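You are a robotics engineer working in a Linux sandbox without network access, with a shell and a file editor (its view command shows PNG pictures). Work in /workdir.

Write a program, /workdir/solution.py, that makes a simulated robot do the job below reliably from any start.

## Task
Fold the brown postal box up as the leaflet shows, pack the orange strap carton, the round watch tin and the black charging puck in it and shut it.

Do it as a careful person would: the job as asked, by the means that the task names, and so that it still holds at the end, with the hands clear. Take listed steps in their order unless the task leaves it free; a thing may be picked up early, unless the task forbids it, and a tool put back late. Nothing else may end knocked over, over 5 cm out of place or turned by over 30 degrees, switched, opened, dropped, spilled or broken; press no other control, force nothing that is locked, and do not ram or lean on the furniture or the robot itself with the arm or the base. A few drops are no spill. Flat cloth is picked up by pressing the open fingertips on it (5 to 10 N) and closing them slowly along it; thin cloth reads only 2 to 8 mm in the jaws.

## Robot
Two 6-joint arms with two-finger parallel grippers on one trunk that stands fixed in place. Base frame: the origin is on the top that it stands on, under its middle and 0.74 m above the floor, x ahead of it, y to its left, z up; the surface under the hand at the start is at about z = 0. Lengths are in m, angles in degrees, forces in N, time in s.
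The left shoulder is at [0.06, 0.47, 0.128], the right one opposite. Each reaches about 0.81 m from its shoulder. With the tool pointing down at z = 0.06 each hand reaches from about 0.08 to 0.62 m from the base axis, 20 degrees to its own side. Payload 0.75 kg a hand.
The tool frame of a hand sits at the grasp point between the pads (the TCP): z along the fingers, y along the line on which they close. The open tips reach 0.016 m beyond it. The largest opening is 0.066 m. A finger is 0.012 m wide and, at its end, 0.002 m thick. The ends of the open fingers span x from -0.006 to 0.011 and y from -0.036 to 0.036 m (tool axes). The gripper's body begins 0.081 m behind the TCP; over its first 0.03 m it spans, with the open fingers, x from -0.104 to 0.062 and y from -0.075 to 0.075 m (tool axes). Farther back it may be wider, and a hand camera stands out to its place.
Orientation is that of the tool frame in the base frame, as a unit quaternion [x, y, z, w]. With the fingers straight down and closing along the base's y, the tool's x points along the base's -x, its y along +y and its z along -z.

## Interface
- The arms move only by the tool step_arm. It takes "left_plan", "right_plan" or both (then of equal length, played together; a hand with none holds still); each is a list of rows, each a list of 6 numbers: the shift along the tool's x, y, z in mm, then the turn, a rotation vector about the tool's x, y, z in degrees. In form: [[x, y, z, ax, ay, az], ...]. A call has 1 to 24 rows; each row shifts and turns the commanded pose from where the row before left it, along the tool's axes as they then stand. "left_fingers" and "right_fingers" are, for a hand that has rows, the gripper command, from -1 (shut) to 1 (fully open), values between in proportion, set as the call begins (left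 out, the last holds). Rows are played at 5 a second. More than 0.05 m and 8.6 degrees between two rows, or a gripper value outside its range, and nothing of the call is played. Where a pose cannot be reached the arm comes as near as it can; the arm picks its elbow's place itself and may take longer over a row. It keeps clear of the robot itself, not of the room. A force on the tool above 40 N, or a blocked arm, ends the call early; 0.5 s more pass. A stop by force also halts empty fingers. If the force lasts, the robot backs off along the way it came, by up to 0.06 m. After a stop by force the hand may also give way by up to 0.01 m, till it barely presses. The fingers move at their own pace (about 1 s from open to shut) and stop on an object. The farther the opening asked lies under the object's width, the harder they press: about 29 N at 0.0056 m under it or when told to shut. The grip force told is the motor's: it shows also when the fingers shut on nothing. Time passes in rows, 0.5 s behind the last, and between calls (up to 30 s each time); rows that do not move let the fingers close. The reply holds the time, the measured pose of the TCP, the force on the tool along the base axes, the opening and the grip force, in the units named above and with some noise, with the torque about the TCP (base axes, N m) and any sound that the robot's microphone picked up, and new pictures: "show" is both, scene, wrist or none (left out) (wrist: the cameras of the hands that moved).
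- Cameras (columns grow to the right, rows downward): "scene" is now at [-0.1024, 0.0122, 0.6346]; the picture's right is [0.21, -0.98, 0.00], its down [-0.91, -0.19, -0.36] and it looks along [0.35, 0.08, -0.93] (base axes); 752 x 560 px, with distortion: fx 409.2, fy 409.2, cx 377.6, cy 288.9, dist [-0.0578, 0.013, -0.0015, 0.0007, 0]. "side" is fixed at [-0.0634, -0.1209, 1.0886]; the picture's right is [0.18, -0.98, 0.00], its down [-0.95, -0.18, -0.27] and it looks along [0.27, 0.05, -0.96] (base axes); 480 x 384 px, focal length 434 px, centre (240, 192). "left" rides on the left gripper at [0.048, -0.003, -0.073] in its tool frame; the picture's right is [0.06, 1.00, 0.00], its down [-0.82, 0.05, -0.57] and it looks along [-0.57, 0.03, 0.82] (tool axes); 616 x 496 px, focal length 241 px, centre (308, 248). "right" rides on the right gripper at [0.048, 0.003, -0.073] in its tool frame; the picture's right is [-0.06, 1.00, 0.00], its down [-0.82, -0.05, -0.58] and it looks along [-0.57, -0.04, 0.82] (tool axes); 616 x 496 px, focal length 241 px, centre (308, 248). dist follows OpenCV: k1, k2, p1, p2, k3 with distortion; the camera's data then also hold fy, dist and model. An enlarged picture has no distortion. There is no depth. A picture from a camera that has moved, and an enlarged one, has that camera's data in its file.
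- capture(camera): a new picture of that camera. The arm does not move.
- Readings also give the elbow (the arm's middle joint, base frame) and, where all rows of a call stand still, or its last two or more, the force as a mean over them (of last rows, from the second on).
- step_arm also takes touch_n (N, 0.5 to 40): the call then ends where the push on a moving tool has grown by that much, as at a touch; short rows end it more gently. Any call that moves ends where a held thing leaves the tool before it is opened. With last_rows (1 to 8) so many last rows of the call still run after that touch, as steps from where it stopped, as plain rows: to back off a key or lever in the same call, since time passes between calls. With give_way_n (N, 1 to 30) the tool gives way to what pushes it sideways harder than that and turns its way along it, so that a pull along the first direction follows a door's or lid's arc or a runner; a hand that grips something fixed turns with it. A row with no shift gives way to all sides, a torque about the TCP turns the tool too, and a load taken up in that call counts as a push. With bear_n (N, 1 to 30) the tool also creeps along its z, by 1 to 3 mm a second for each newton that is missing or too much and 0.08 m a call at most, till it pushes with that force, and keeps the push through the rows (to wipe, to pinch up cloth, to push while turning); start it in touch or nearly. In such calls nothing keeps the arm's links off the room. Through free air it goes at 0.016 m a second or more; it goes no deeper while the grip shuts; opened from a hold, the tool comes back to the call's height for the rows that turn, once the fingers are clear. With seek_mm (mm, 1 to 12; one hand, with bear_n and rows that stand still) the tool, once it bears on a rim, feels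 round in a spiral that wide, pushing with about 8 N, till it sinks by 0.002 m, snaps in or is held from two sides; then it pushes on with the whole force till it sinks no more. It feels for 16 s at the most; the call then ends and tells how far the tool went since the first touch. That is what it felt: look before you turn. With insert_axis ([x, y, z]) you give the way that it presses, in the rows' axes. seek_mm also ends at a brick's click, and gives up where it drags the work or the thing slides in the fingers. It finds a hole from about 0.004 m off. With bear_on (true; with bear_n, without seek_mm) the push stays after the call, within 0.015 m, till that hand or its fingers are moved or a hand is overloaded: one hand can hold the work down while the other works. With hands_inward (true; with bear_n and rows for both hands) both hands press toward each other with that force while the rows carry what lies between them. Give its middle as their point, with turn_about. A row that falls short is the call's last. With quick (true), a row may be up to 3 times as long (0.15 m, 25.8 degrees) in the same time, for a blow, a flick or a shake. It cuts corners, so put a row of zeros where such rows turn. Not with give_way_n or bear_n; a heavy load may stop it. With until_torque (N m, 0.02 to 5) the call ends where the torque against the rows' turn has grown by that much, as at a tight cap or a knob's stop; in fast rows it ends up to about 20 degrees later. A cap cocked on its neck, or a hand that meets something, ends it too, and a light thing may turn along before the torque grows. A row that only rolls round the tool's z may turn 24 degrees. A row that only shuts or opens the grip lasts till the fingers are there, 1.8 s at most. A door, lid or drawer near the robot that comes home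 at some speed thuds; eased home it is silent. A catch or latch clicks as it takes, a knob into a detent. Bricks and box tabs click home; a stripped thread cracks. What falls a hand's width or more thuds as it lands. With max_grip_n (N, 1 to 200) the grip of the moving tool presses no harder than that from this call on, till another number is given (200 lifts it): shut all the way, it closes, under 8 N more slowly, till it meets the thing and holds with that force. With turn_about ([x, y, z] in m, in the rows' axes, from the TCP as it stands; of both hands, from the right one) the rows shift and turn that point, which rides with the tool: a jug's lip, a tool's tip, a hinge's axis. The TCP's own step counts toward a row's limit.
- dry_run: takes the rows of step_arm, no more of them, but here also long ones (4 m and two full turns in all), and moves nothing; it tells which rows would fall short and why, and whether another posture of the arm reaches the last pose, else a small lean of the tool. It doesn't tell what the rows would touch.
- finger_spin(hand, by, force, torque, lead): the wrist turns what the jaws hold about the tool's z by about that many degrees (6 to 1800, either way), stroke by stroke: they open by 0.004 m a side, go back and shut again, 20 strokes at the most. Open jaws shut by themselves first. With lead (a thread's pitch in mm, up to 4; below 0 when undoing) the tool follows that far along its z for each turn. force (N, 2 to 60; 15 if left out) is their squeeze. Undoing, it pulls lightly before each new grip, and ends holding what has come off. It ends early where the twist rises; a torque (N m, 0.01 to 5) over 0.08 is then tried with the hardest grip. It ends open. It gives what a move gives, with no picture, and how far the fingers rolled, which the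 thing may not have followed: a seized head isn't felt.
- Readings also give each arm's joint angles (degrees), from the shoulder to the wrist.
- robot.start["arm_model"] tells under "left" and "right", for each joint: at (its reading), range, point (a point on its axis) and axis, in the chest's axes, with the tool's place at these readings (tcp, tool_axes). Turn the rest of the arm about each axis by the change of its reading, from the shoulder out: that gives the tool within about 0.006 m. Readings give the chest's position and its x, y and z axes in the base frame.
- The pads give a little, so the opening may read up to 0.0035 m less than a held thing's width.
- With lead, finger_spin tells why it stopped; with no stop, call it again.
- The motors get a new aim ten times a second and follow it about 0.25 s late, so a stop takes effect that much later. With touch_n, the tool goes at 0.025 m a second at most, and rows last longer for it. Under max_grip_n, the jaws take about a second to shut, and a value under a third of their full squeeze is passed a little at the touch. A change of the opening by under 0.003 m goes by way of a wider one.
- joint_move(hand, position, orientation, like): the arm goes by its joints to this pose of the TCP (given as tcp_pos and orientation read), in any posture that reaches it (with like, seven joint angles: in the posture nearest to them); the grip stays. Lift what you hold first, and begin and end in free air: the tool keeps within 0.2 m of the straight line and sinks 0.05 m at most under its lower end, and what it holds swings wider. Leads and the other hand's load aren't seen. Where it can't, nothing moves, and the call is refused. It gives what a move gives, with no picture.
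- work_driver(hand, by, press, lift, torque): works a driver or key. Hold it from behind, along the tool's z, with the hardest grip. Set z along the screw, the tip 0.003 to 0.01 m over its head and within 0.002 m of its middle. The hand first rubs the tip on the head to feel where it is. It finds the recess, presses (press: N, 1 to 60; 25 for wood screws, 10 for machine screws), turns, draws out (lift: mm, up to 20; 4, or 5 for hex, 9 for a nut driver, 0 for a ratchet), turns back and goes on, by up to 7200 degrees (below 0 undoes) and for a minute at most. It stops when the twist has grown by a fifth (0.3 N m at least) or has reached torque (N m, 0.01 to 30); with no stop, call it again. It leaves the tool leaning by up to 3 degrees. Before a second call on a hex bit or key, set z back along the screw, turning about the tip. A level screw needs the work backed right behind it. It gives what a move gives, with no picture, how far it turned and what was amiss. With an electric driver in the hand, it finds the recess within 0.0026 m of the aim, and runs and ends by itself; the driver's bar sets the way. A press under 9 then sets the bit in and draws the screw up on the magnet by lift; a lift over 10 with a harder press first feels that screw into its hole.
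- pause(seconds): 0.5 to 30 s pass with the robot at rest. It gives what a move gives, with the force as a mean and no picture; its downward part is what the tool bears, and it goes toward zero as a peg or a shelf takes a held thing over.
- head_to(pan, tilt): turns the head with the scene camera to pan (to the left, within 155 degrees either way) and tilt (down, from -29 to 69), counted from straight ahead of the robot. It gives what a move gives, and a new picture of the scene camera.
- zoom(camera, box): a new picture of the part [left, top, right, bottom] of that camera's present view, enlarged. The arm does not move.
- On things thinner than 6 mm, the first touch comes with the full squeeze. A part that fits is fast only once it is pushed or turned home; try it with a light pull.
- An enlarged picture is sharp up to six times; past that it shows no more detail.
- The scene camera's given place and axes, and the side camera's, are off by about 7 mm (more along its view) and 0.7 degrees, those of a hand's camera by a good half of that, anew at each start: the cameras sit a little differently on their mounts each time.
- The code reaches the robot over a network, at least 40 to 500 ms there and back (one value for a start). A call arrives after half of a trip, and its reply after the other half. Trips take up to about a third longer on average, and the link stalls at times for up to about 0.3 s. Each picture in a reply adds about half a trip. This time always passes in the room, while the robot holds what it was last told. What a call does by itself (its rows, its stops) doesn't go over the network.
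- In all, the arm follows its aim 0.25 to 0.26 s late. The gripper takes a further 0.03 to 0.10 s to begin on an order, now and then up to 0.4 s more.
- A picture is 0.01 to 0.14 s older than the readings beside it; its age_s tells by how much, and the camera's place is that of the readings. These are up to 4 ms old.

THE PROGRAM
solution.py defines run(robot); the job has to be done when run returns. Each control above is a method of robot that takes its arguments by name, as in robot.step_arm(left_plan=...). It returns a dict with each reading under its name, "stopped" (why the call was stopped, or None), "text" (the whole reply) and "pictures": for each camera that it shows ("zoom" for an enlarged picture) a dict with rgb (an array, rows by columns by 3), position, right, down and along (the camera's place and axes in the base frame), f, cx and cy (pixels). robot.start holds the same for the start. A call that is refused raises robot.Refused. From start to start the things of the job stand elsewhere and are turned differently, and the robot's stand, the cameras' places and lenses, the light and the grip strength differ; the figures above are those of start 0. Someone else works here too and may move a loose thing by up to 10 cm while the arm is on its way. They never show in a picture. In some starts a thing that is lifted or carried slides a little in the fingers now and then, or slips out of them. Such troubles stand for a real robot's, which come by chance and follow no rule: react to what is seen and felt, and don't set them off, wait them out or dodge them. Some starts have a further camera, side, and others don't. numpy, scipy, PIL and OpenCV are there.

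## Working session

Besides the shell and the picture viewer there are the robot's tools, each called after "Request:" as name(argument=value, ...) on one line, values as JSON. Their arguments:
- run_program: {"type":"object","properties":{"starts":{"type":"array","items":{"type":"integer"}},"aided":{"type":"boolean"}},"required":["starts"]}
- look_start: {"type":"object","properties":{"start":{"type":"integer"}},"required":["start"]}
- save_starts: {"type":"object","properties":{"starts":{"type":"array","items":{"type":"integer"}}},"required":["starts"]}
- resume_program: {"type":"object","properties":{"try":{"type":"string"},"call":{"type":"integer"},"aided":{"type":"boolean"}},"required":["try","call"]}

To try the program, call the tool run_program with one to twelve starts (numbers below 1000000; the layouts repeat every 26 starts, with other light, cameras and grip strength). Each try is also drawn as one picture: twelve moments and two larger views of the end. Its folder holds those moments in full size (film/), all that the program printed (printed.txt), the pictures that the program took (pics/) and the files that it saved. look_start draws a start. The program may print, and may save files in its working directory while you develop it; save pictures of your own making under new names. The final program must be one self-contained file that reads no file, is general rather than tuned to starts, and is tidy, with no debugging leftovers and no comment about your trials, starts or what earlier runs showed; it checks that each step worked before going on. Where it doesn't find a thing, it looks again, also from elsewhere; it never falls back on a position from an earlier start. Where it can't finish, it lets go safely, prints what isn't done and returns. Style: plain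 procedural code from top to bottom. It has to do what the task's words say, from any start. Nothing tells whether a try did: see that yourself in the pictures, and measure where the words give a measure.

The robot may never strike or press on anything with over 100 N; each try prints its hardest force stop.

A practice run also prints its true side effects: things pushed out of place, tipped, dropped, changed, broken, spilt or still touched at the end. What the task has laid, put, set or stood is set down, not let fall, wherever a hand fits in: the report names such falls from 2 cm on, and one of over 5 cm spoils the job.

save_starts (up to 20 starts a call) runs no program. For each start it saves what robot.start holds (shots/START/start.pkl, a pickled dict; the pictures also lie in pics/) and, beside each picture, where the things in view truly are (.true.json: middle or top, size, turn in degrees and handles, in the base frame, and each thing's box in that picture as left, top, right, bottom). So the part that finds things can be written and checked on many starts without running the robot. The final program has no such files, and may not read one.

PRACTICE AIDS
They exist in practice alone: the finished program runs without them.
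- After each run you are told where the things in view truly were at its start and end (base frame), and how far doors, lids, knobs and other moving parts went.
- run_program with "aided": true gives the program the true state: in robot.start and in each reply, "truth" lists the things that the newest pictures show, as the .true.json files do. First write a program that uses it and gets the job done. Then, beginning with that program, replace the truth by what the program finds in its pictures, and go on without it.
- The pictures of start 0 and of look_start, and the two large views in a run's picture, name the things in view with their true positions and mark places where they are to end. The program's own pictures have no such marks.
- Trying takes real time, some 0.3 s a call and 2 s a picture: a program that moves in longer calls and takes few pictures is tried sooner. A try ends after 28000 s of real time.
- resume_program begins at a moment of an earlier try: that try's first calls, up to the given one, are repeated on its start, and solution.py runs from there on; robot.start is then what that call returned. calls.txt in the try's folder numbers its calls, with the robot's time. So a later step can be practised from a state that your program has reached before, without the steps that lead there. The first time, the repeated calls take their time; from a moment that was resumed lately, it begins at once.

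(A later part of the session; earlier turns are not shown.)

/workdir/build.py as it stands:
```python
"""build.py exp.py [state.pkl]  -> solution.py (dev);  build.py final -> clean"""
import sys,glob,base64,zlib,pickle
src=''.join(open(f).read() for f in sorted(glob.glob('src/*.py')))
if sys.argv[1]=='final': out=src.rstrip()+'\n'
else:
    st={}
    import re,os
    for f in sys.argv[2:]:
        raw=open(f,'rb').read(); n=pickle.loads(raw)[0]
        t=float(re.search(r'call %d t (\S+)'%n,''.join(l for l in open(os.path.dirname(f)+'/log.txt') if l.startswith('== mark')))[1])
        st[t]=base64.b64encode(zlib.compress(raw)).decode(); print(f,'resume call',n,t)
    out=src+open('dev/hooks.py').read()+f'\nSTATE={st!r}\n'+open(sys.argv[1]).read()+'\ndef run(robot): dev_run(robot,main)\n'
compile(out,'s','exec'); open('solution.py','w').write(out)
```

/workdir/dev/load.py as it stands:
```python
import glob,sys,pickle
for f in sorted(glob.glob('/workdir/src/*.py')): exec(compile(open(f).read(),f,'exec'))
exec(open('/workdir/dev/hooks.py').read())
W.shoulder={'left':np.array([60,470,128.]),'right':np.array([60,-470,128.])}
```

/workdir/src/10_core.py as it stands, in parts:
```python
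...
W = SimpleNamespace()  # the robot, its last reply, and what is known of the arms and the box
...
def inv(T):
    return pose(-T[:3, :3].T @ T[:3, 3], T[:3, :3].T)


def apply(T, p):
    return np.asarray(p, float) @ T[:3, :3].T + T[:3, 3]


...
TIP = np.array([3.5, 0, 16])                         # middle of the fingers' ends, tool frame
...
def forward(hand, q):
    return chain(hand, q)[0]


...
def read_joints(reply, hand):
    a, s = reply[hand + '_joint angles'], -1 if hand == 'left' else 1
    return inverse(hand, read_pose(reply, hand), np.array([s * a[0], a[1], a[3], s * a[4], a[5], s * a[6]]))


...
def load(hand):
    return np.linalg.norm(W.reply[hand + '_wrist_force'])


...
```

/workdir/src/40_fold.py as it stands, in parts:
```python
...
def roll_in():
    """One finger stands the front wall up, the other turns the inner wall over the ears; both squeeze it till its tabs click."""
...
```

```bash
cd /workdir && python3 - <<'E'
import cv2,numpy as np
ims=[]
for n in (315,337,355,366,389,402):
    im=cv2.imread(f'runs/067_start114/pics/{n}_zoom.png'); s=420/im.shape[1]; im=cv2.resize(im,None,fx=s,fy=s)
    c=np.zeros((330,420,3),np.uint8); h=min(330,im.shape[0]); c[:h]=im[:h,:420]; cv2.putText(c,str(n),(5,20),0,.7,(0,255,255),2); ims.append(c)
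cv2.imwrite('/tmp/m114.png',np.vstack([np.hstack(ims[:3]),np.hstack(ims[3:])]))
E
cat dev/hooks.py
```

```text
# ======== dev hooks
import pickle, time, base64, zlib, traceback
np.set_printoptions(precision=1, suppress=True, linewidth=190)
DEV=SimpleNamespace(focus=((20,-100,30),65),hide='LR',head=True,fake=False,trace=False,n=0,pics=[],log=[],shots=[])
class Proxy:
    def __init__(s,r): s._r=r
    def __getattr__(s,k):
        v=getattr(s._r,k)
        if k in ('start','Refused'): return v
        def f(**kw):
            DEV.n+=1; r=v(**kw)
            if k in ('step_arm','pause') and hasattr(W,'arm'): DEV.log.append(dict(n=DEV.n,r={a:b for a,b in r.items() if a not in ('pictures','truth')},arm={h:dict(cmd=a.command.copy(),q=a.q.copy(),way=a.way.copy(),bias=a.bias.copy(),offset=a.offset,goal=a.goal) for h,a in W.arm.items()}))
            if r.get('heard'): print('   HEARD',r['heard'],'call',DEV.n)
            if 'out of reach' in r.get('text',''): print('   REACH call',DEV.n,[l for l in r['text'].split('\n') if 'out of reach' in l][0][-110:],' < '.join('%s:%d'%(f.name,f.lineno) for f in traceback.extract_stack()[-4:-7:-1]))
            if r.get('stopped'): print('   STOP call',DEV.n,'t',r['time'],r['stopped'][:90],' < '.join('%s:%d'%(f.name,f.lineno) for f in traceback.extract_stack()[-4:-7:-1]))
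            return r
        return f
SHORT={'left side':'L','right side':'R','left front ear':'Lf','right front ear':'Rf','left back ear':'Lb','right back ear':'Rb','front wall':'F','wall top':'T','inner wall':'I','back wall':'B','lid':'lid','lid flap':'flap','left lid wing':'Lw','right lid wing':'Rw'}
def truth(r,setB=False):
    if 'truth' not in r: return ''
    t={x['name']:x for x in r['truth']}; b=t.get('brown postal box'); s=''
    if b:
        B=flat_pose(b['centre'][0]*1000,b['centre'][1]*1000,b['yaw'])
        if not hasattr(W,'gauge'): W.gauge=W.box@inv(B)
        B=W.gauge@B; D=inv(W.box)@B
        if setB: W.box=B
        s='dbox %.0f,%.0f,%.0f%s '%(D[0,3],D[1,3],yaw_of(D),' TILT %s z%s'%(b['tilt'],b['centre'][2]) if b['tilt'] else '')
    return s+' '.join('%s=%.0f'%(v,t['brown postal box '+k]['now']) for k,v in SHORT.items() if 'brown postal box '+k in t and abs(t['brown postal box '+k]['now'])>.9)
def keep(im,tag):
    im=im[:,:,::-1].copy(); cv2.putText(im,tag,(10,30),0,1,(0,0,255),2); DEV.pics.append(im)
def peek(tag='',c=(0,0,20),w=110,setB=False,show=True):
    if DEV.fake: return
    u,v=pixels(W.scene,apply(inv(W.head)@W.box,c)); w=w*W.scene['f']/400
    z=W.robot.zoom(camera='scene',box=[int(u-w),int(v-w*.75),int(u+w),int(v+w*.75)])
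    print('   #',tag,truth(z,setB))
    DEV.shots.append(dict(tag=tag,p=z['pictures']['zoom'],cam=W.head,truth=z.get('truth'),box=W.box,reply={k:v for k,v in W.reply.items() if k!='pictures'},tools={h:true_pose(h) for h in HANDS}))
    if show: keep(z['pictures']['zoom']['rgb'],tag)
    return z
def tr(tag='',setB=False): peek(tag,setB=setB,show=False)
def hpeek(h,tag='',box=None):
    if DEV.fake: return
    z=W.robot.zoom(camera=h,box=box) if box else W.robot.capture(camera=h)
    p=z['pictures']['zoom' if box else h]; print('   #',tag,truth(z)); keep(p['rgb'],tag)
    DEV.shots.append(dict(tag=tag,p=p,cam=true_pose(h)@W.arm[h].mount,truth=z.get('truth'),box=W.box,tools={h:true_pose(h) for h in HANDS},reply={k:v for k,v in W.reply.items() if k!='pictures'}))
def tell(h,tag=''):
    g=W.arm[h].goal; T=true_pose(h)
    print(tag,h[0],W.reply['time'],'want',apply(inv(W.box)@g.T,g.point),'miss',miss(h),W.box[:3,:3].T@rotvec(T[:3,:3]@g.T[:3,:3].T),'F',W.box[:3,:3].T@W.reply[h+'_wrist_force'],'w %.1f g %.1f'%(opening(h),W.reply[h+'_finger_force']))
NAMES={'left side':('side',-1),'right side':('side',1),'left front ear':('front ear',-1),'right front ear':('front ear',1),'left back ear':('back ear',-1),'right back ear':('back ear',1),'front wall':'front','wall top':'top','inner wall':'inner','back wall':'back','lid':'lid','lid flap':'flap','left lid wing':('wing',-1),'right lid wing':('wing',1)}
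def angs(a): return ' '.join('%s=%.0f'%(SHORT[k],a[v]) for k,v in NAMES.items() if abs(a.get(v,0))>1.5)
def get_truth(show=None):
    """merged truth from a few zooms"""
    t={}; first=None
    for c,w in (((0,50,20),250),((0,-100,20),60),((0,210,40),70),((0,60,20),70),((60,-80,20),35),((-60,-80,20),35),((0,-120,30),30)):
        u,v=pixels(W.scene,apply(inv(W.head)@W.box,c)); w=w*W.scene['f']/400
        z=W.robot.zoom(camera='scene',box=[int(max(0,u-w)),int(max(0,v-w*.75)),int(min(752,u+w)),int(min(560,v+w*.75))])
        first=first or z
        t.update({x['name']:x for x in z.get('truth',[])})
        if all('brown postal box '+k in t for k in NAMES) and 'brown postal box' in t: break
    a={v:t['brown postal box '+k]['now'] for k,v in NAMES.items() if 'brown postal box '+k in t}
    b=t.get('brown postal box'); B=None
    if b:
        B=flat_pose(b['centre'][0]*1000,b['centre'][1]*1000,b['yaw'])
        if not hasattr(W,'gauge'): W.gauge=W.box@inv(B)
        B=W.gauge@B
    return B,a,t,first
def tlook(tag='',show=True):
    if DEV.fake: return
    B,a,t,z=get_truth(); D=inv(W.box)@B
    DEV.shots.append(dict(tag=tag,p=z['pictures']['zoom'],cam=W.head,tbox=B,tang=dict(a),box=W.box,ang=dict(W.angle),tools={h:true_pose(h) for h in HANDS},truth=t))
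    W.box=B; W.angle.update(a); b=t['brown postal box']
    print('LOOK',tag,W.reply['time'],'box %.0f,%.0f,%.0f moved %.0f,%.0f,%.0f'%(*B[:2,3],yaw_of(B)%360,*D[:2,3],yaw_of(D)),angs(a),'TILT %s'%b['tilt'] if b['tilt'] else '')
    if show: keep(z['pictures']['zoom']['rgb'],tag)
real_look=look; real_track=track
def track(picture,camera,box,angles,ranges):
    r=real_track(picture,camera,box,angles,ranges); DEV.last=(picture,camera,box,dict(angles),ranges,r); return r
def note(*a):
    if not DEV.fake: print(*['%.1f'%x if isinstance(x,float) else x for x in a])
def look(ranges=None,show=False):
    if DEV.fake: return
    before=W.box
    try: real_look(ranges)
    finally:
        p,cam,b0,a0,rg,(b1,a1,share)=DEV.last; D=inv(before)@W.box; s=''; rec=dict(tag='t%d'%W.reply['time'],p=p,cam=cam,box=b0,ang=a0,ranges=rg,fit=(b1,a1,share))
        if DEV.aided:
            B,a,t,z=get_truth()
            if B is not None:
                E=inv(B)@W.box; rec.update(tbox=B,tang=dict(a))
                s='| err %.0f,%.0f,%.1f | true %s %s'%(*E[:2,3],yaw_of(E),' '.join('%s=%.0f'%(SHORT[k],a[v]) for k,v in NAMES.items() if v in a and (abs(a[v]-W.angle[v])>2.5 or v in (ranges or {}))),'TILT %s'%t['brown postal box']['tilt'] if t['brown postal box']['tilt'] else '')
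        DEV.shots.append(rec)
        print('LOOK t%d'%W.reply['time'],'%.0f,%.0f,%.0f mv %.0f,%.0f,%.0f sh %.2f'%(*W.box[:2,3],yaw_of(W.box)%360,*D[:2,3],yaw_of(D),share),angs({k:W.angle[k] for k in ranges or {}}),s)
        if show or share<.5: keep(p['rgb'],rec['tag'])
def trace(h,tag,show=False):
    if DEV.fake or not DEV.trace: return
    z=W.robot.capture(camera=h); c,w=DEV.focus
    u,v=pixels(W.scene,apply(inv(W.head)@W.box,c)); w=w*W.scene['f']/400
    y=W.robot.zoom(camera='scene',box=[int(u-w),int(v-w*.75),int(u+w),int(v+w*.75)])
    both={'truth':list({x['name']:x for x in z.get('truth',[])+y.get('truth',[])}.values())}
    print(' ',tag,'miss',miss(h),'w %.1f g %.0f'%(opening(h),W.reply[h+'_finger_force']),' '.join(x for x in truth(both).split() if x[0] not in DEV.hide))
    if show: keep((y['pictures']['zoom'] if DEV.head else z['pictures'][h])['rgb'],tag)
def sheet(name='sheet.jpg',cols=3,w=520):
    a=[cv2.resize(x,(w,w*3//4),interpolation=cv2.INTER_AREA) for x in DEV.pics]
    while len(a)%cols: a.append(a[0]*0)
    if a: cv2.imwrite(name,np.vstack([np.hstack(a[i:i+cols]) for i in range(0,len(a),cols)]))
def mark(name):
    if DEV.fake: return
    W.reply=W.robot.pause(seconds=.5)
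    d={k:v for k,v in vars(W).items() if k not in ('robot','reply')}
    if 'scene' in d: d['scene']=dict(d['scene'],rgb=np.zeros_like(d['scene']['rgb']))
    pickle.dump((DEV.n,d),open(f'state_{name}.pkl','wb')); print('== mark',name,'call',DEV.n,'t',W.reply['time'])
def dev_run(robot,main):
    import sys
    out=sys.stdout; sys.stdout=open('log.txt','w',buffering=1)
    try:
        robot=Proxy(robot); DEV.aided='truth' in robot.start
        if STATE:
            DEV.n,d=pickle.loads(zlib.decompress(base64.b64decode(STATE[min(STATE,key=lambda t:abs(t-robot.start['time']))]))); W.clicks=0; vars(W).update(d); W.robot=robot; W.reply=robot.start
        main(robot)
    except Exception as e:
        print('EXC',repr(e)[:250],' < '.join('%s:%d'%(f.name,f.lineno) for f in traceback.extract_tb(e.__traceback__)[:1:-1]))
        try: peek('end',w=170)
        except Exception: pass
    finally:
        sheet(); pickle.dump(DEV.shots,open('shots.pkl','wb')); pickle.dump(DEV.log,open('log.pkl','wb'))
        sys.stdout.close(); sys.stdout=out; print(open('log.txt').read().strip().split('\n')[-1][:300])

def dry(**k):
    if DEV.fake:
        for n,v in k.items(): W.angle[NAMES[{b:a for a,b in SHORT.items()}[n]]]=v
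def st(h,name,tag):
    if DEV.fake or not DEV.trace: return 0
    z=W.robot.capture(camera=h); t={x['name']:x for x in z.get('truth',[])}; k='brown postal box '+{b:a for a,b in NAMES.items()}[name]
    a=t[k]['now'] if k in t else None
    F=W.box@HINGES[name]; T=inv(F)@true_pose(h); w=opening(h); p=sorted([apply(T,(3.5,s*w/2,16)) for s in (-1,1)],key=lambda p:p[0])
    print('  ',tag,'a',a,'phi %.1f'%np.degrees(np.arctan2(-T[0,2],-T[2,2])),'Fz',W.reply[h+'_wrist_force'][2],'in',p[1],'out',p[0][::2],'w %.1f g %.1f'%(w,W.reply[h+'_finger_force']),' '.join(x for x in truth(z).split() if x[0] not in 'LR'))
    return a

def steps(robot,a=0,b=99):
    DEV.aided=getattr(DEV,'aided',False) or bool(STATE)
    if a==0: wake(robot)
    for i,(what,f) in enumerate(STEPS):
        if a<=i<b: do(f); mark('%d'%(i+1))

def _logged(f):
    def g(*a,**k):
        if not DEV.fake: print('>',f.__name__,*[x for x in a if not isinstance(x,(np.ndarray,dict))],'call',DEV.n)
        return f(*a,**k)
    return g
for _n in 'pry_up carry_box crease twist_ear raise_front curl_top roll_in seat_tabs raise_back twist_wing twist_flap shut_lid pack let_go'.split(): globals()[_n]=_logged(globals()[_n])
_locate=locate; _match=match_good
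def match_good(*a):
    r=_match(*a); DEV.match=r; return r
def locate(name,*a):
    r=_locate(name,*a)
    if len(a)>2 or r is None: print('  locate',name,'%.2f %.0f %.0f %.0f'%DEV.match)
    return r
```

View /tmp/m114.png

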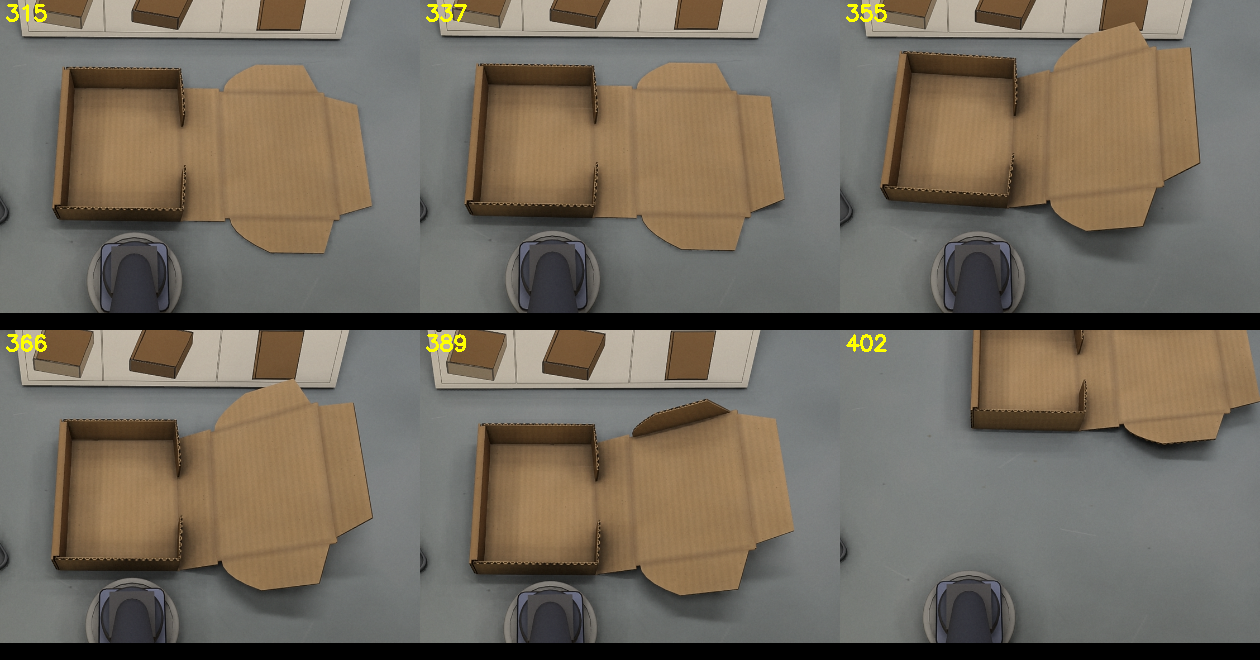

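```bash
cd /workdir && for d in runs/065_start* runs/063_start*; do echo -n "$(basename $d): "; awk '/> raise_back/{f=1} f&&/LOOK/{n++; if(n==1||n==3||n==4) printf "%s | ", substr($0,index($0,$3))} END{print ""}' $d/log.txt | sed 's/sh 0\.[0-9]* //g; s/  */ /g'; done | cut -c1-190; cat exp.py; cat dev/forces.py
```

```text
065_start54: 175,22,178 mv -8,-5,-1 B=35 flap=13 | 154,14,181 mv -0,-1,0 B=34 flap=-17 Lw=89 | 157,14,182 mv -2,0,1 B=35 flap=-16 Rw=87 | 
065_start55: 176,30,178 mv -13,-11,-3 B=32 lid=5 flap=11 | 154,11,180 mv 0,-0,0 B=30 flap=-18 Lw=88 | 154,12,180 mv -0,-1,-0 B=29 flap=-19 Rw=90 | 
065_start64: 178,26,177 mv -15,-9,-3 B=34 flap=12 | 151,13,180 mv 0,-0,-0 B=33 flap=-15 Lw=88 | 152,13,180 mv -0,-1,0 B=33 flap=-15 Rw=89 | 
065_start67: 176,23,178 mv -10,-7,-2 B=36 flap=14 | 155,12,180 mv 0,-1,0 B=34 flap=-16 Lw=90 | 155,14,180 mv -1,-2,-0 B=35 flap=-15 Rw=87 | 
065_start68: 179,30,177 mv -13,-10,-2 B=35 lid=-2 flap=15 | 154,12,180 mv 0,-0,0 B=33 flap=-21 Lw=90 | 154,12,180 mv -0,1,0 B=34 flap=-22 Rw=89 | 
065_start69: 172,28,177 mv -14,-7,-2 B=35 flap=12 | 152,13,180 mv 1,-1,0 B=32 flap=-13 Lw=89 | 152,12,180 mv -0,0,0 B=33 flap=-15 Rw=90 | 
065_start71: 175,28,178 mv -11,-7,-2 B=35 flap=12 | 153,10,180 mv 0,0,0 B=34 flap=-14 Lw=89 | 154,10,181 mv -1,0,1 B=35 flap=-15 Rw=88 | 
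065_start72: 180,31,177 mv -13,-7,-2 B=36 lid=-2 flap=14 | 153,12,180 mv 0,-0,-0 B=35 flap=-15 Lw=90 | 153,13,180 mv -0,-1,0 B=36 flap=-16 Rw=89 | 
065_start74: 176,24,178 mv -9,-6,-2 B=35 flap=14 | 152,11,180 mv 0,-1,-0 B=32 flap=-12 Lw=88 | 153,11,180 mv -1,0,0 B=33 flap=-13 Rw=88 | 
065_start76: 175,20,178 mv -10,-4,-2 B=34 flap=12 | 153,12,180 mv 0,-0,0 B=33 flap=-12 Lw=89 | 153,13,180 mv -0,-1,-0 B=33 flap=-13 Rw=90 | 
065_start83: 176,27,177 mv -13,-10,-2 B=33 flap=13 | 152,11,180 mv 0,1,0 B=30 flap=-20 Lw=89 | 151,11,180 mv 1,-0,0 B=30 flap=-21 Rw=91 | 
065_start84: 173,-27,2 mv 9,-6,1 B=35 flap=11 | 154,-15,360 mv 0,-1,-0 B=32 flap=-11 Rw=89 | 155,-15,359 mv 1,-0,-1 B=33 flap=-6 Lw=88 | 
063_start52: 177,28,178 mv -12,-10,-2 B=34 flap=13 | 153,12,180 mv 1,-1,-0 B=34 flap=-19 Lw=89 | 153,13,180 mv -0,-1,-0 B=34 flap=-23 Rw=89 | 
063_start53: 174,22,177 mv -11,-6,-2 B=33 flap=13 | 150,14,180 mv 0,-0,0 B=33 flap=-10 Lw=88 | 151,14,180 mv -1,-1,-0 B=32 flap=-12 Rw=89 | 
063_start56: 173,25,178 mv -9,-6,-2 B=35 flap=15 | 153,13,180 mv 1,-2,-0 B=35 flap=-14 Lw=90 | 154,14,180 mv -0,-1,0 B=36 flap=-15 Rw=88 | 
063_start57: 178,26,177 mv -12,-7,-2 B=32 flap=11 | 152,12,179 mv 1,0,0 B=30 flap=-11 Lw=89 | 153,11,180 mv -1,1,1 B=29 flap=-12 Rw=91 | 
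063_start58: 174,-27,2 mv 9,-6,2 B=35 flap=11 | 152,-12,1 mv 0,-0,-0 B=34 flap=-12 Rw=88 | 153,-13,1 mv 0,-1,-0 B=34 flap=-13 Lw=89 | 
063_start59: 177,24,178 mv -11,-8,-2 B=35 flap=12 | 152,12,180 mv 1,-2,-0 B=34 flap=-13 Lw=88 | 152,13,180 mv -0,-1,0 B=33 flap=-14 Rw=89 | 
063_start60: 176,40,177 mv -13,-7,-2 B=35 flap=11 | 153,12,180 mv 0,-1,0 B=34 flap=-10 Lw=88 | 153,11,181 mv 0,1,1 B=34 flap=-6 Rw=89 | 
063_start61: 177,28,177 mv -14,-7,-3 B=34 flap=12 | 155,13,180 mv 0,-1,0 B=33 flap=-10 Lw=88 | 154,13,180 mv 0,-1,0 B=33 flap=-10 Rw=90 | 
063_start62: 176,23,178 mv -12,-6,-2 B=34 flap=13 | 154,12,180 mv 0,-0,0 B=32 flap=-11 Lw=89 | 154,13,181 mv -0,-1,0 B=33 flap=-11 Rw=89 | 
063_start63: 177,35,178 mv -13,-10,-2 B=35 flap=12 | 154,12,180 mv -0,-1,0 B=33 flap=-13 Lw=89 | 154,12,181 mv -1,0,0 B=35 flap=-16 Rw=89 | 
063_start65: 175,31,178 mv -11,-9,-2 B=37 flap=14 | 152,12,180 mv 1,-2,-0 B=36 flap=-14 Lw=88 | 152,13,180 mv 0,-1,0 B=36 flap=-16 Rw=89 | 
063_start66: 178,27,178 mv -12,-7,-2 B=34 flap=13 | 155,11,180 mv 0,-0,0 B=33 flap=-10 Lw=88 | 156,12,180 mv -0,-0,0 B=34 flap=-11 Rw=90 | 
def main(robot):
    steps(robot)
exec(open('/workdir/dev/load.py').read())
L=pickle.load(open(sys.argv[1]+'/log.pkl','rb'))
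a,b=(int(x) for x in sys.argv[2:4]) if len(sys.argv)>2 else (0,1e9)
for e in L:
    if a<=e['n']<=b:
        r=e['r']; print(e['n'],r['time'],*['%s F%s ff%s p%s w%.0f'%(h[0],np.array(r[h+'_wrist_force']).round().astype(int),e['arm'][h]['goal'].force.round().astype(int),(np.array(r[h+'_tcp_pos'])*1000).round().astype(int),r[h+'_width']*1000) for h in HANDS],(r['stopped'] or '')[:50])
```

```bash
cd /workdir && python3 build.py exp.py && python3 dev/forces.py runs/065_start55 0 0; grep -n -A3 '> raise_back' runs/065_start55/log.txt | head; 
```

```text
43:> raise_back call 316
44-LOOK t714 176,30,178 mv -13,-11,-3 sh 0.75 B=32 lid=5 flap=11 
45-== mark 7 call 334 t 718.9
46-> carry_box 9 call 334
```

Request:
run_program(starts=[114], aided=false)

```text
start 114: the program ran to its end; ended at 686 s after 298 calls; force stops 0; side effects: none; picture: runs/068_start114/film.png
truly, at the start (base frame, m): brown postal box middle [0.17, -0.081, 0.002], turned 174.0 degrees; orange strap carton middle [0.146, 0.276, 0.013], turned -53.0 degrees; brown postal box inside top [0.17, -0.082, 0.003], turned 174.0 degrees; round watch tin middle [0.209, 0.318, 0.014], turned -56.0 degrees; black charging puck middle [0.086, 0.235, 0.013], turned -56.0 degrees; brown postal box left lid wing middle [0.251, -0.279, 0.002], turned to 0.0 degrees (shut 90.0, open 0.0); brown postal box lid flap middle [0.143, -0.352, 0.002], turned to 0.0 degrees (shut 90.0, open 0.0); brown postal box left back ear middle [0.27, -0.186, 0.002], turned to 0.0 degrees (shut 90.0, open 0.0); brown postal box lid middle [0.152, -0.266, 0.002], turned to 0.0 degrees (shut 90.0, open 0.0); goods tray middle [0.146, 0.276, 0.006], turned -56.0 degrees; postal box leaflet middle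 [0.408, -0.066, 0.133], turned -90.0 degrees; brown postal box back wall middle [0.161, -0.176, 0.002], turned to -0.0 degrees (shut 90.0, open 0.0); brown postal box left side middle [0.28, -0.092, 0.002], turned to 0.0 degrees (shut 90.0, open 0.0); brown postal box right lid wing middle [0.052, -0.259, 0.002], turned to 0.0 degrees (shut 90.0, open 0.0)
truly, at the end (base frame, m): brown postal box middle [0.185, -0.11, 0.002], turned 176.0 degrees; orange strap carton middle [0.146, 0.276, 0.013], turned -53.0 degrees; brown postal box inside top [0.185, -0.111, 0.003], turned 176.0 degrees; round watch tin middle [0.209, 0.318, 0.014], turned -56.0 degrees; black charging puck middle [0.086, 0.235, 0.013], turned -56.0 degrees; brown postal box lid flap middle [0.167, -0.381, 0.002], turned to 0.0 degrees (shut 90.0, open 0.0); brown postal box left lid wing middle [0.273, -0.305, 0.002], turned to 0.3 degrees (shut 90.0, open 0.0); brown postal box lid middle [0.173, -0.296, 0.002], turned to -0.0 degrees (shut 90.0, open 0.0); goods tray middle [0.146, 0.276, 0.006], turned -56.0 degrees; brown postal box left back ear middle [0.268, -0.211, 0.025], turned to -0.7 degrees (shut 90.0, open 0.0); brown postal box right lid wing middle [0.073, -0.292, 0.002], turned to 0.3 degrees (shut 90.0, open 0.0); brown postal box back wall middle [0.179, -0.205, 0.002], turned to 0.0 degrees (shut 90.0, open 0.0); brown postal box right back ear middle [0.09, -0.199, 0.025], turned to -0.8 degrees (shut 90.0, open 0.0); brown postal box left side middle [0.274, -0.116, 0.026], turned to 83.9 degrees (shut 90.0, open 0.0); brown postal box right side middle [0.097, -0.104, 0.026], turned to 84.0 degrees (shut 90.0, open 0.0); postal box leaflet middle [0.415, -0.068, 0.133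], turned -91.0 degrees
truly, parts that move: brown postal box left lid wing turns from 90 (shut) to 0 (open) degrees: 0 at the start, 0 to 0.4 on the way, 0.3 at the end; brown postal box lid flap turns from 90 (shut) to 0 (open) degrees: 0 at the start, 0 to 0 on the way, 0 at the end; brown postal box left back ear turns from 90 (shut) to 0 (open) degrees: 0 at the start, -6.7 to 0.1 on the way, -0.7 at the end; brown postal box lid turns from 90 (shut) to 0 (open) degrees: 0 at the start, -0.3 to 0.4 on the way, -0 at the end; brown postal box back wall turns from 90 (shut) to 0 (open) degrees: -0 at the start, -1 to 1.3 on the way, 0 at the end; brown postal box left side turns from 90 (shut) to 0 (open) degrees: 0 at the start, 0 to 139.1 on the way, 83.9 at the end; brown postal box right lid wing turns from 90 (shut) to 0 (open) degrees: 0 at the start, 0 to 0.3 on the way, 0.3 at the end; brown postal box right back ear turns from 90 (shut) to 0 (open) degrees: 0 at the start, -5.5 to 0.2 on the way, -0.8 at the end
   # end
```

```bash
cd /workdir && cp bak/solution_final_1.py solution.py; cat runs/068_start114/log.txt | cut -c1-230
```

```text
== mark 1 call 25 t 39.9
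LOOK t60 141,-82,179 mv -6,-0,-1 sh 0.71  
> pry_up right ('side', -1) 0 0 call 35
LOOK t102 136,-78,176 mv 5,-3,-3 sh 0.69 L=30 
> crease right ('side', -1) 138 0 call 54
LOOK t131 139,-75,177 mv -3,-3,0 sh 0.71 L=81 
LOOK t152 185,-81,177 mv 3,-0,-0 sh 0.79  
> pry_up right ('side', 1) -32 0 call 74
LOOK t194 190,-80,179 mv -4,-2,2 sh 0.77 R=28 
> crease right ('side', 1) 138 -32 call 92
LOOK t223 191,-79,177 mv -2,-1,-2 sh 0.79 R=81 
== mark 2 call 103 t 225.4
> twist_ear left ('front ear', -1) 148 call 105
> twist_ear left ('front ear', 1) 148 call 114
LOOK t297 192,-79,177 mv -1,-0,-0 sh 0.82 Lf=88 Rf=89 
== mark 3 call 130 t 300.3
> pry_up right inner 0 0 call 130
LOOK t341 192,-87,178 mv -1,8,1 sh 0.80 I=22 
> pry_up right inner 0 1 call 147
LOOK t377 191,-91,178 mv 1,5,-0 sh 0.78 I=41 
> raise_front call 160
LOOK t423 190,-92,177 mv 1,1,-0 sh 0.77 F=42 
== mark 4 call 183 t 425.9
> curl_top call 183
LOOK t463 188,-102,178 mv 2,11,0 sh 0.72 F=12 T=56 
> roll_in call 200
   STOP call 216 t 496.4 stopped in row 4 (left hand): the held thing left the tool; the commanded pose is now the  work_against:914 < squeeze:944 < roll_in:1021
   STOP call 220 t 505.5 stopped in row 6 (left hand): the held thing left the tool; the commanded pose is now the  work_against:914 < squeeze:944 < roll_in:1025
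   STOP call 221 t 506.5 stopped in row 2 (left hand): the held thing left the tool; the commanded pose is now the  work_against:914 < squeeze:944 < roll_in:1025
   STOP call 222 t 507.6 stopped in row 2 (left hand): the held thing left the tool; the commanded pose is now the  work_against:914 < squeeze:944 < roll_in:1025
   STOP call 223 t 508.7 stopped in row 2 (left hand): the held thing left the tool; the commanded pose is now the  work_against:914 < squeeze:944 < roll_in:1025
   STOP call 225 t 514.7 stopped in row 8 (left hand): the held thing left the tool; the commanded pose is now the  work_against:914 < squeeze:944 < roll_in:1025
LOOK t543 188,-105,177 mv -0,3,-0 sh 0.60 F=54 
> roll_in call 235
   STOP call 253 t 579.3 stopped in row 3 (left hand): the held thing left the tool; the commanded pose is now the  work_against:914 < squeeze:944 < roll_in:1021
   STOP call 256 t 585.5 stopped in row 4 (left hand): the held thing left the tool; the commanded pose is now the  work_against:914 < squeeze:944 < roll_in:1025
   STOP call 258 t 591.2 stopped in row 4 (left hand): the held thing left the tool; the commanded pose is now the  work_against:914 < squeeze:944 < roll_in:1025
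LOOK t615 187,-107,178 mv 1,2,0 sh 0.61 F=54 
> roll_in call 268
   STOP call 284 t 649.0 stopped in row 6 (left hand): the held thing left the tool; the commanded pose is now the  work_against:914 < squeeze:944 < roll_in:1021
LOOK t684 188,-108,178 mv -0,1,-0 sh 0.59 F=55 
EXC Failed('the panel front stays at 55 degrees') bring:1384 < fold_inner_wall:1436 < do:1481 < steps:1640
   # end 
```

```bash
cd /workdir && python3 dev/forces.py runs/068_start114 200 232 | cut -c1-175; python3 - <<'E'
import pickle,cv2,numpy as np
exec(open('/workdir/dev/load.py').read())
S=pickle.load(open('runs/068_start114/shots.pkl','rb'))
ims=[]
for s in S[-6:]:
    im=s['p']['rgb'][:,:,::-1]; k=420/im.shape[1]; im=cv2.resize(im,None,fx=k,fy=k)
    c=np.zeros((330,420,3),np.uint8); h=min(330,im.shape[0]); c[:h]=im[:h,:420]; cv2.putText(c,s['tag'],(5,20),0,.7,(0,255,255),2); ims.append(c)
cv2.imwrite('/tmp/m114.png',np.vstack([np.hstack(ims[:3]),np.hstack(ims[3:])]))
E
```

```text
201 469.3 l F[ 1 -1  4] ff[0 0 0] p[202  28  52] w66 r F[ 0 -1  0] ff[0 0 0] p[ 222 -406  244] w44 
202 473.1 l F[1 0 3] ff[0 0 0] p[202  29  51] w66 r F[2 0 4] ff[0 0 0] p[ 185 -161   38] w44 
203 476.1 l F[0 0 3] ff[0 0 0] p[201  29  50] w66 r F[-1  5 14] ff[  0   0 -23] p[ 185 -160   28] w44 
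204 478.7 l F[-2  6  2] ff[0 0 0] p[201   2  40] w66 r F[-2  2 18] ff[  0   0 -23] p[ 185 -161   28] w44 
205 480.1 l F[-2  6  3] ff[ 0 -4  4] p[200 -12  49] w66 r F[ 1 -4 23] ff[  0   3 -23] p[ 185 -161   28] w44 
206 481.5 l F[ 1 -1 -6] ff[ 0 -3  2] p[199 -14  55] w66 r F[-1 -3 21] ff[  0   2 -23] p[ 185 -160   28] w44 
207 482.9 l F[ 1  0 -7] ff[ 0 -2  2] p[199 -18  62] w66 r F[-3  1 18] ff[  0   1 -23] p[ 185 -160   28] w44 
208 484.2 l F[ 0  2 -6] ff[ 0 -2  3] p[198 -25  70] w66 r F[-4  4 18] ff[  0   1 -23] p[ 185 -160   28] w44 
209 485.6 l F[-2 11  1] ff[ 0 -2  2] p[197 -32  74] w66 r F[-2  2 17] ff[  0   1 -23] p[ 185 -161   28] w44 
210 486.8 l F[-3 12  1] ff[ 0 -3  1] p[196 -40  77] w66 r F[ 0  1 19] ff[  0   2 -23] p[ 185 -161   28] w44 
211 488.0 l F[-3 12  1] ff[ 0 -4  0] p[196 -45  78] w66 r F[ 0  3 16] ff[  0   2 -23] p[ 185 -161   28] w44 
212 489.8 l F[-2  9  1] ff[ 0 -3 -4] p[192 -51  70] w54 r F[-1  2 22] ff[  0   2 -23] p[ 185 -161   28] w44 
213 491.4 l F[-1 11  2] ff[ 0 -4 -4] p[189 -57  66] w46 r F[-5 -2 20] ff[  0   2 -23] p[ 185 -161   28] w44 
214 492.9 l F[-1 11  3] ff[ 0 -3 -3] p[186 -61  62] w42 r F[-4  1 19] ff[  0   2 -23] p[ 185 -161   28] w44 
215 494.9 l F[-2 12  2] ff[-1  2 -3] p[186 -59  51] w37 r F[ 1  4 16] ff[  0  -1 -23] p[ 185 -161   28] w44 
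216 496.4 l F[-2  4  1] ff[-1  1 -3] p[186 -57  46] w33 r F[-2 -2  0] ff[  0  -1 -23] p[ 185 -161   28] w44 stopped in row 4 (left hand): the held thing left 
217 499.2 l F[  4 -12   3] ff[-1  1 -3] p[185 -59  44] w33 r F[ 0  1 21] ff[  0  -1 -23] p[ 185 -161   28] w44 
218 501.8 l F[ 0 -1  5] ff[ 0  0 -4] p[185 -59  37] w33 r F[-2  3 15] ff[  0   0 -23] p[ 185 -162   28] w44 
219 503.7 l F[-1  5  4] ff[ 0 -1 -7] p[185 -57  33] w32 r F[ 2  3 13] ff[  0   0 -23] p[ 185 -162   28] w44 
220 505.5 l F[ 1 -4  1] ff[0 1 0] p[186 -55  32] w35 r F[-2 -3  1] ff[  0  -1 -23] p[ 185 -161   28] w44 stopped in row 6 (left hand): the held thing left 
221 506.5 l F[ 1 -4  2] ff[0 1 0] p[186 -54  32] w24 r F[-1 -2  0] ff[  0  -1 -23] p[ 185 -161   28] w44 stopped in row 2 (left hand): the held thing left 
222 507.6 l F[ 0 -4  2] ff[0 1 0] p[186 -54  32] w25 r F[ 0  0 -2] ff[  0  -1 -23] p[ 184 -162   28] w44 stopped in row 2 (left hand): the held thing left 
223 508.7 l F[ 1 -3  2] ff[0 1 0] p[186 -54  32] w25 r F[ 1 -2  1] ff[  0  -1 -23] p[ 185 -161   28] w44 stopped in row 2 (left hand): the held thing left 
224 512.3 l F[-2  6  1] ff[0 1 0] p[186 -56  31] w22 r F[ 0  1 14] ff[  0  -1 -23] p[ 185 -163   28] w44 
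225 514.7 l F[ 0 -3  0] ff[0 1 0] p[187 -51  36] w12 r F[ 0 -2  0] ff[  0  -1 -23] p[ 184 -163   28] w44 stopped in row 8 (left hand): the held thing left 
226 518.4 l F[-2 15  1] ff[0 1 0] p[188 -53  36] w13 r F[ 0  5 18] ff[  0  -1 -23] p[ 184 -164   28] w44 
227 520.8 l F[  3 -18   1] ff[0 1 0] p[188 -51  36] w8 r F[ 0  6 16] ff[  0  -1 -23] p[ 184 -164   28] w44 
228 528.8 l F[  2 -14   0] ff[0 1 0] p[188 -51  36] w8 r F[ 0  4 14] ff[  0  -1 -23] p[ 184 -164   28] w44 
229 530.8 l F[-2  5 -2] ff[0 0 0] p[187 -50  38] w56 r F[-1  4 15] ff[  0  -1 -23] p[ 184 -164   28] w44 
230 535.4 l F[-1 -3 -4] ff[0 0 0] p[238 387 246] w56 r F[ 0  3 16] ff[  0  -1 -23] p[ 184 -164   28] w44 
232 539.1 l F[0 1 1] ff[0 0 0] p[238 388 244] w56 r F[ 0 -1 -5] ff[0 0 0] p[ 185 -162   35] w44 
```

View /tmp/m114.png

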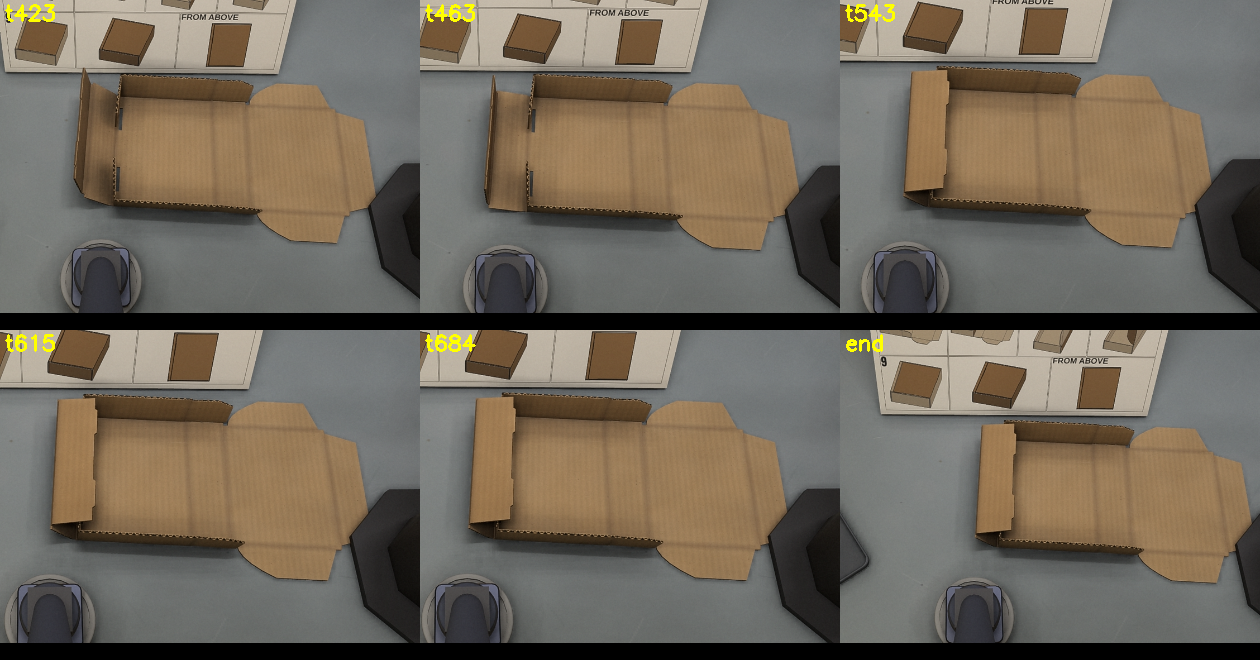

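```bash
cd /workdir && cat dev/load.py | head -20; cat > dev/roll.py <<'E'
exec(open('/workdir/dev/load.py').read())
import re,glob
for d in sys.argv[1:]:
    txt=open(d+'/log.txt').read(); L=pickle.load(open(d+'/log.pkl','rb')); S=pickle.load(open(d+'/shots.pkl','rb'))
    n0=int(re.search(r'> roll_in call (\d+)',txt)[1])
    st=pickle.load(open(d+'/state_4.pkl','rb'))[1]; vars(W).update(st); h=W.front
    t0=[e for e in L if e['n']>n0][0]['r']['time']
    box=[s for s in S if 'fit' in s and int(s['tag'][1:])<t0][-1]['fit'][0]
    out=[]
    for e in L:
        if e['n']>n0+14:
            r=e['r']; w=r[h+'_width']*1000
            if w>50: break
            T=inv(box)@forward(h,read_joints(r,h)+e['arm'][h]['offset']); p=apply(T,TIP)
            out.append('%s%.0f/%.0f,%.0f'%('!' if r['stopped'] else '',w,p[1]+71.5,p[2]))
    F=re.search(r'> roll_in.*?LOOK[^\n]* (F=\d+)',txt,re.S)[1]
    print(d[-7:],F,'g%.0f'%max(e['r'][h+'_finger_force'] for e in L),' '.join(out[2:]))
E
python3 dev/roll.py runs/068_start114 runs/065_start*
```

```text
import glob,sys,pickle
for f in sorted(glob.glob('/workdir/src/*.py')): exec(compile(open(f).read(),f,'exec'))
exec(open('/workdir/dev/hooks.py').read())
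W.shoulder={'left':np.array([60,470,128.]),'right':np.array([60,-470,128.])}
tart114 F=54 g33 33/15,26 33/15,19 32/13,15 !35/11,14 !24/10,14 !25/10,14 !25/10,14 22/12,13 !12/6,18 13/9,17 8/7,18 8/7,18
start54 F=92 g29 37/15,33 34/16,23 31/13,14 29/12,10 22/12,11 13/8,11 9/5,11 9/5,12
start55 F=89 g22 37/14,31 !36/13,26 32/14,29 !31/12,29 35/15,13 !29/11,10 29/12,13 21/9,15 16/7,18 14/7,17 11/5,14 9/3,16 9/3,16
start64 F=89 g26 30/13,12 30/13,12 21/10,11 !14/4,12 11/6,15 8/5,14 8/5,15
start67 F=53 g34 30/13,12 29/11,7 20/10,9 11/5,10 8/4,9 8/4,9
start68 F=91 g27 30/12,14 30/12,11 22/10,10 !12/4,11 12/5,14 9/4,14 9/4,14
start69 F=90 g34 30/12,12 29/12,11 21/10,11 12/6,12 8/5,12 8/4,12
start71 F=90 g33 30/13,11 30/12,10 21/10,9 !14/5,11 12/5,15 8/5,15 8/5,15
start72 F=91 g34 30/13,13 29/13,8 20/10,9 !13/5,10 10/5,14 8/5,14 8/5,15
start74 F=91 g34 30/12,12 30/12,9 !20/6,9 21/8,11 !13/4,12 11/5,13 8/4,13 8/4,14
start76 F=89 g34 30/12,11 29/12,9 !19/8,10 20/9,12 !20/4,13 10/5,14 8/5,14
start83 F=90 g24 33/15,25 30/13,12 29/13,8 !23/9,10 !19/9,10 20/10,14 !13/6,16 10/7,17 8/7,17
start84 F=90 g34 30/11,9 29/11,9 !19/7,11 19/10,13 !21/6,14 10/5,12 8/5,13
```

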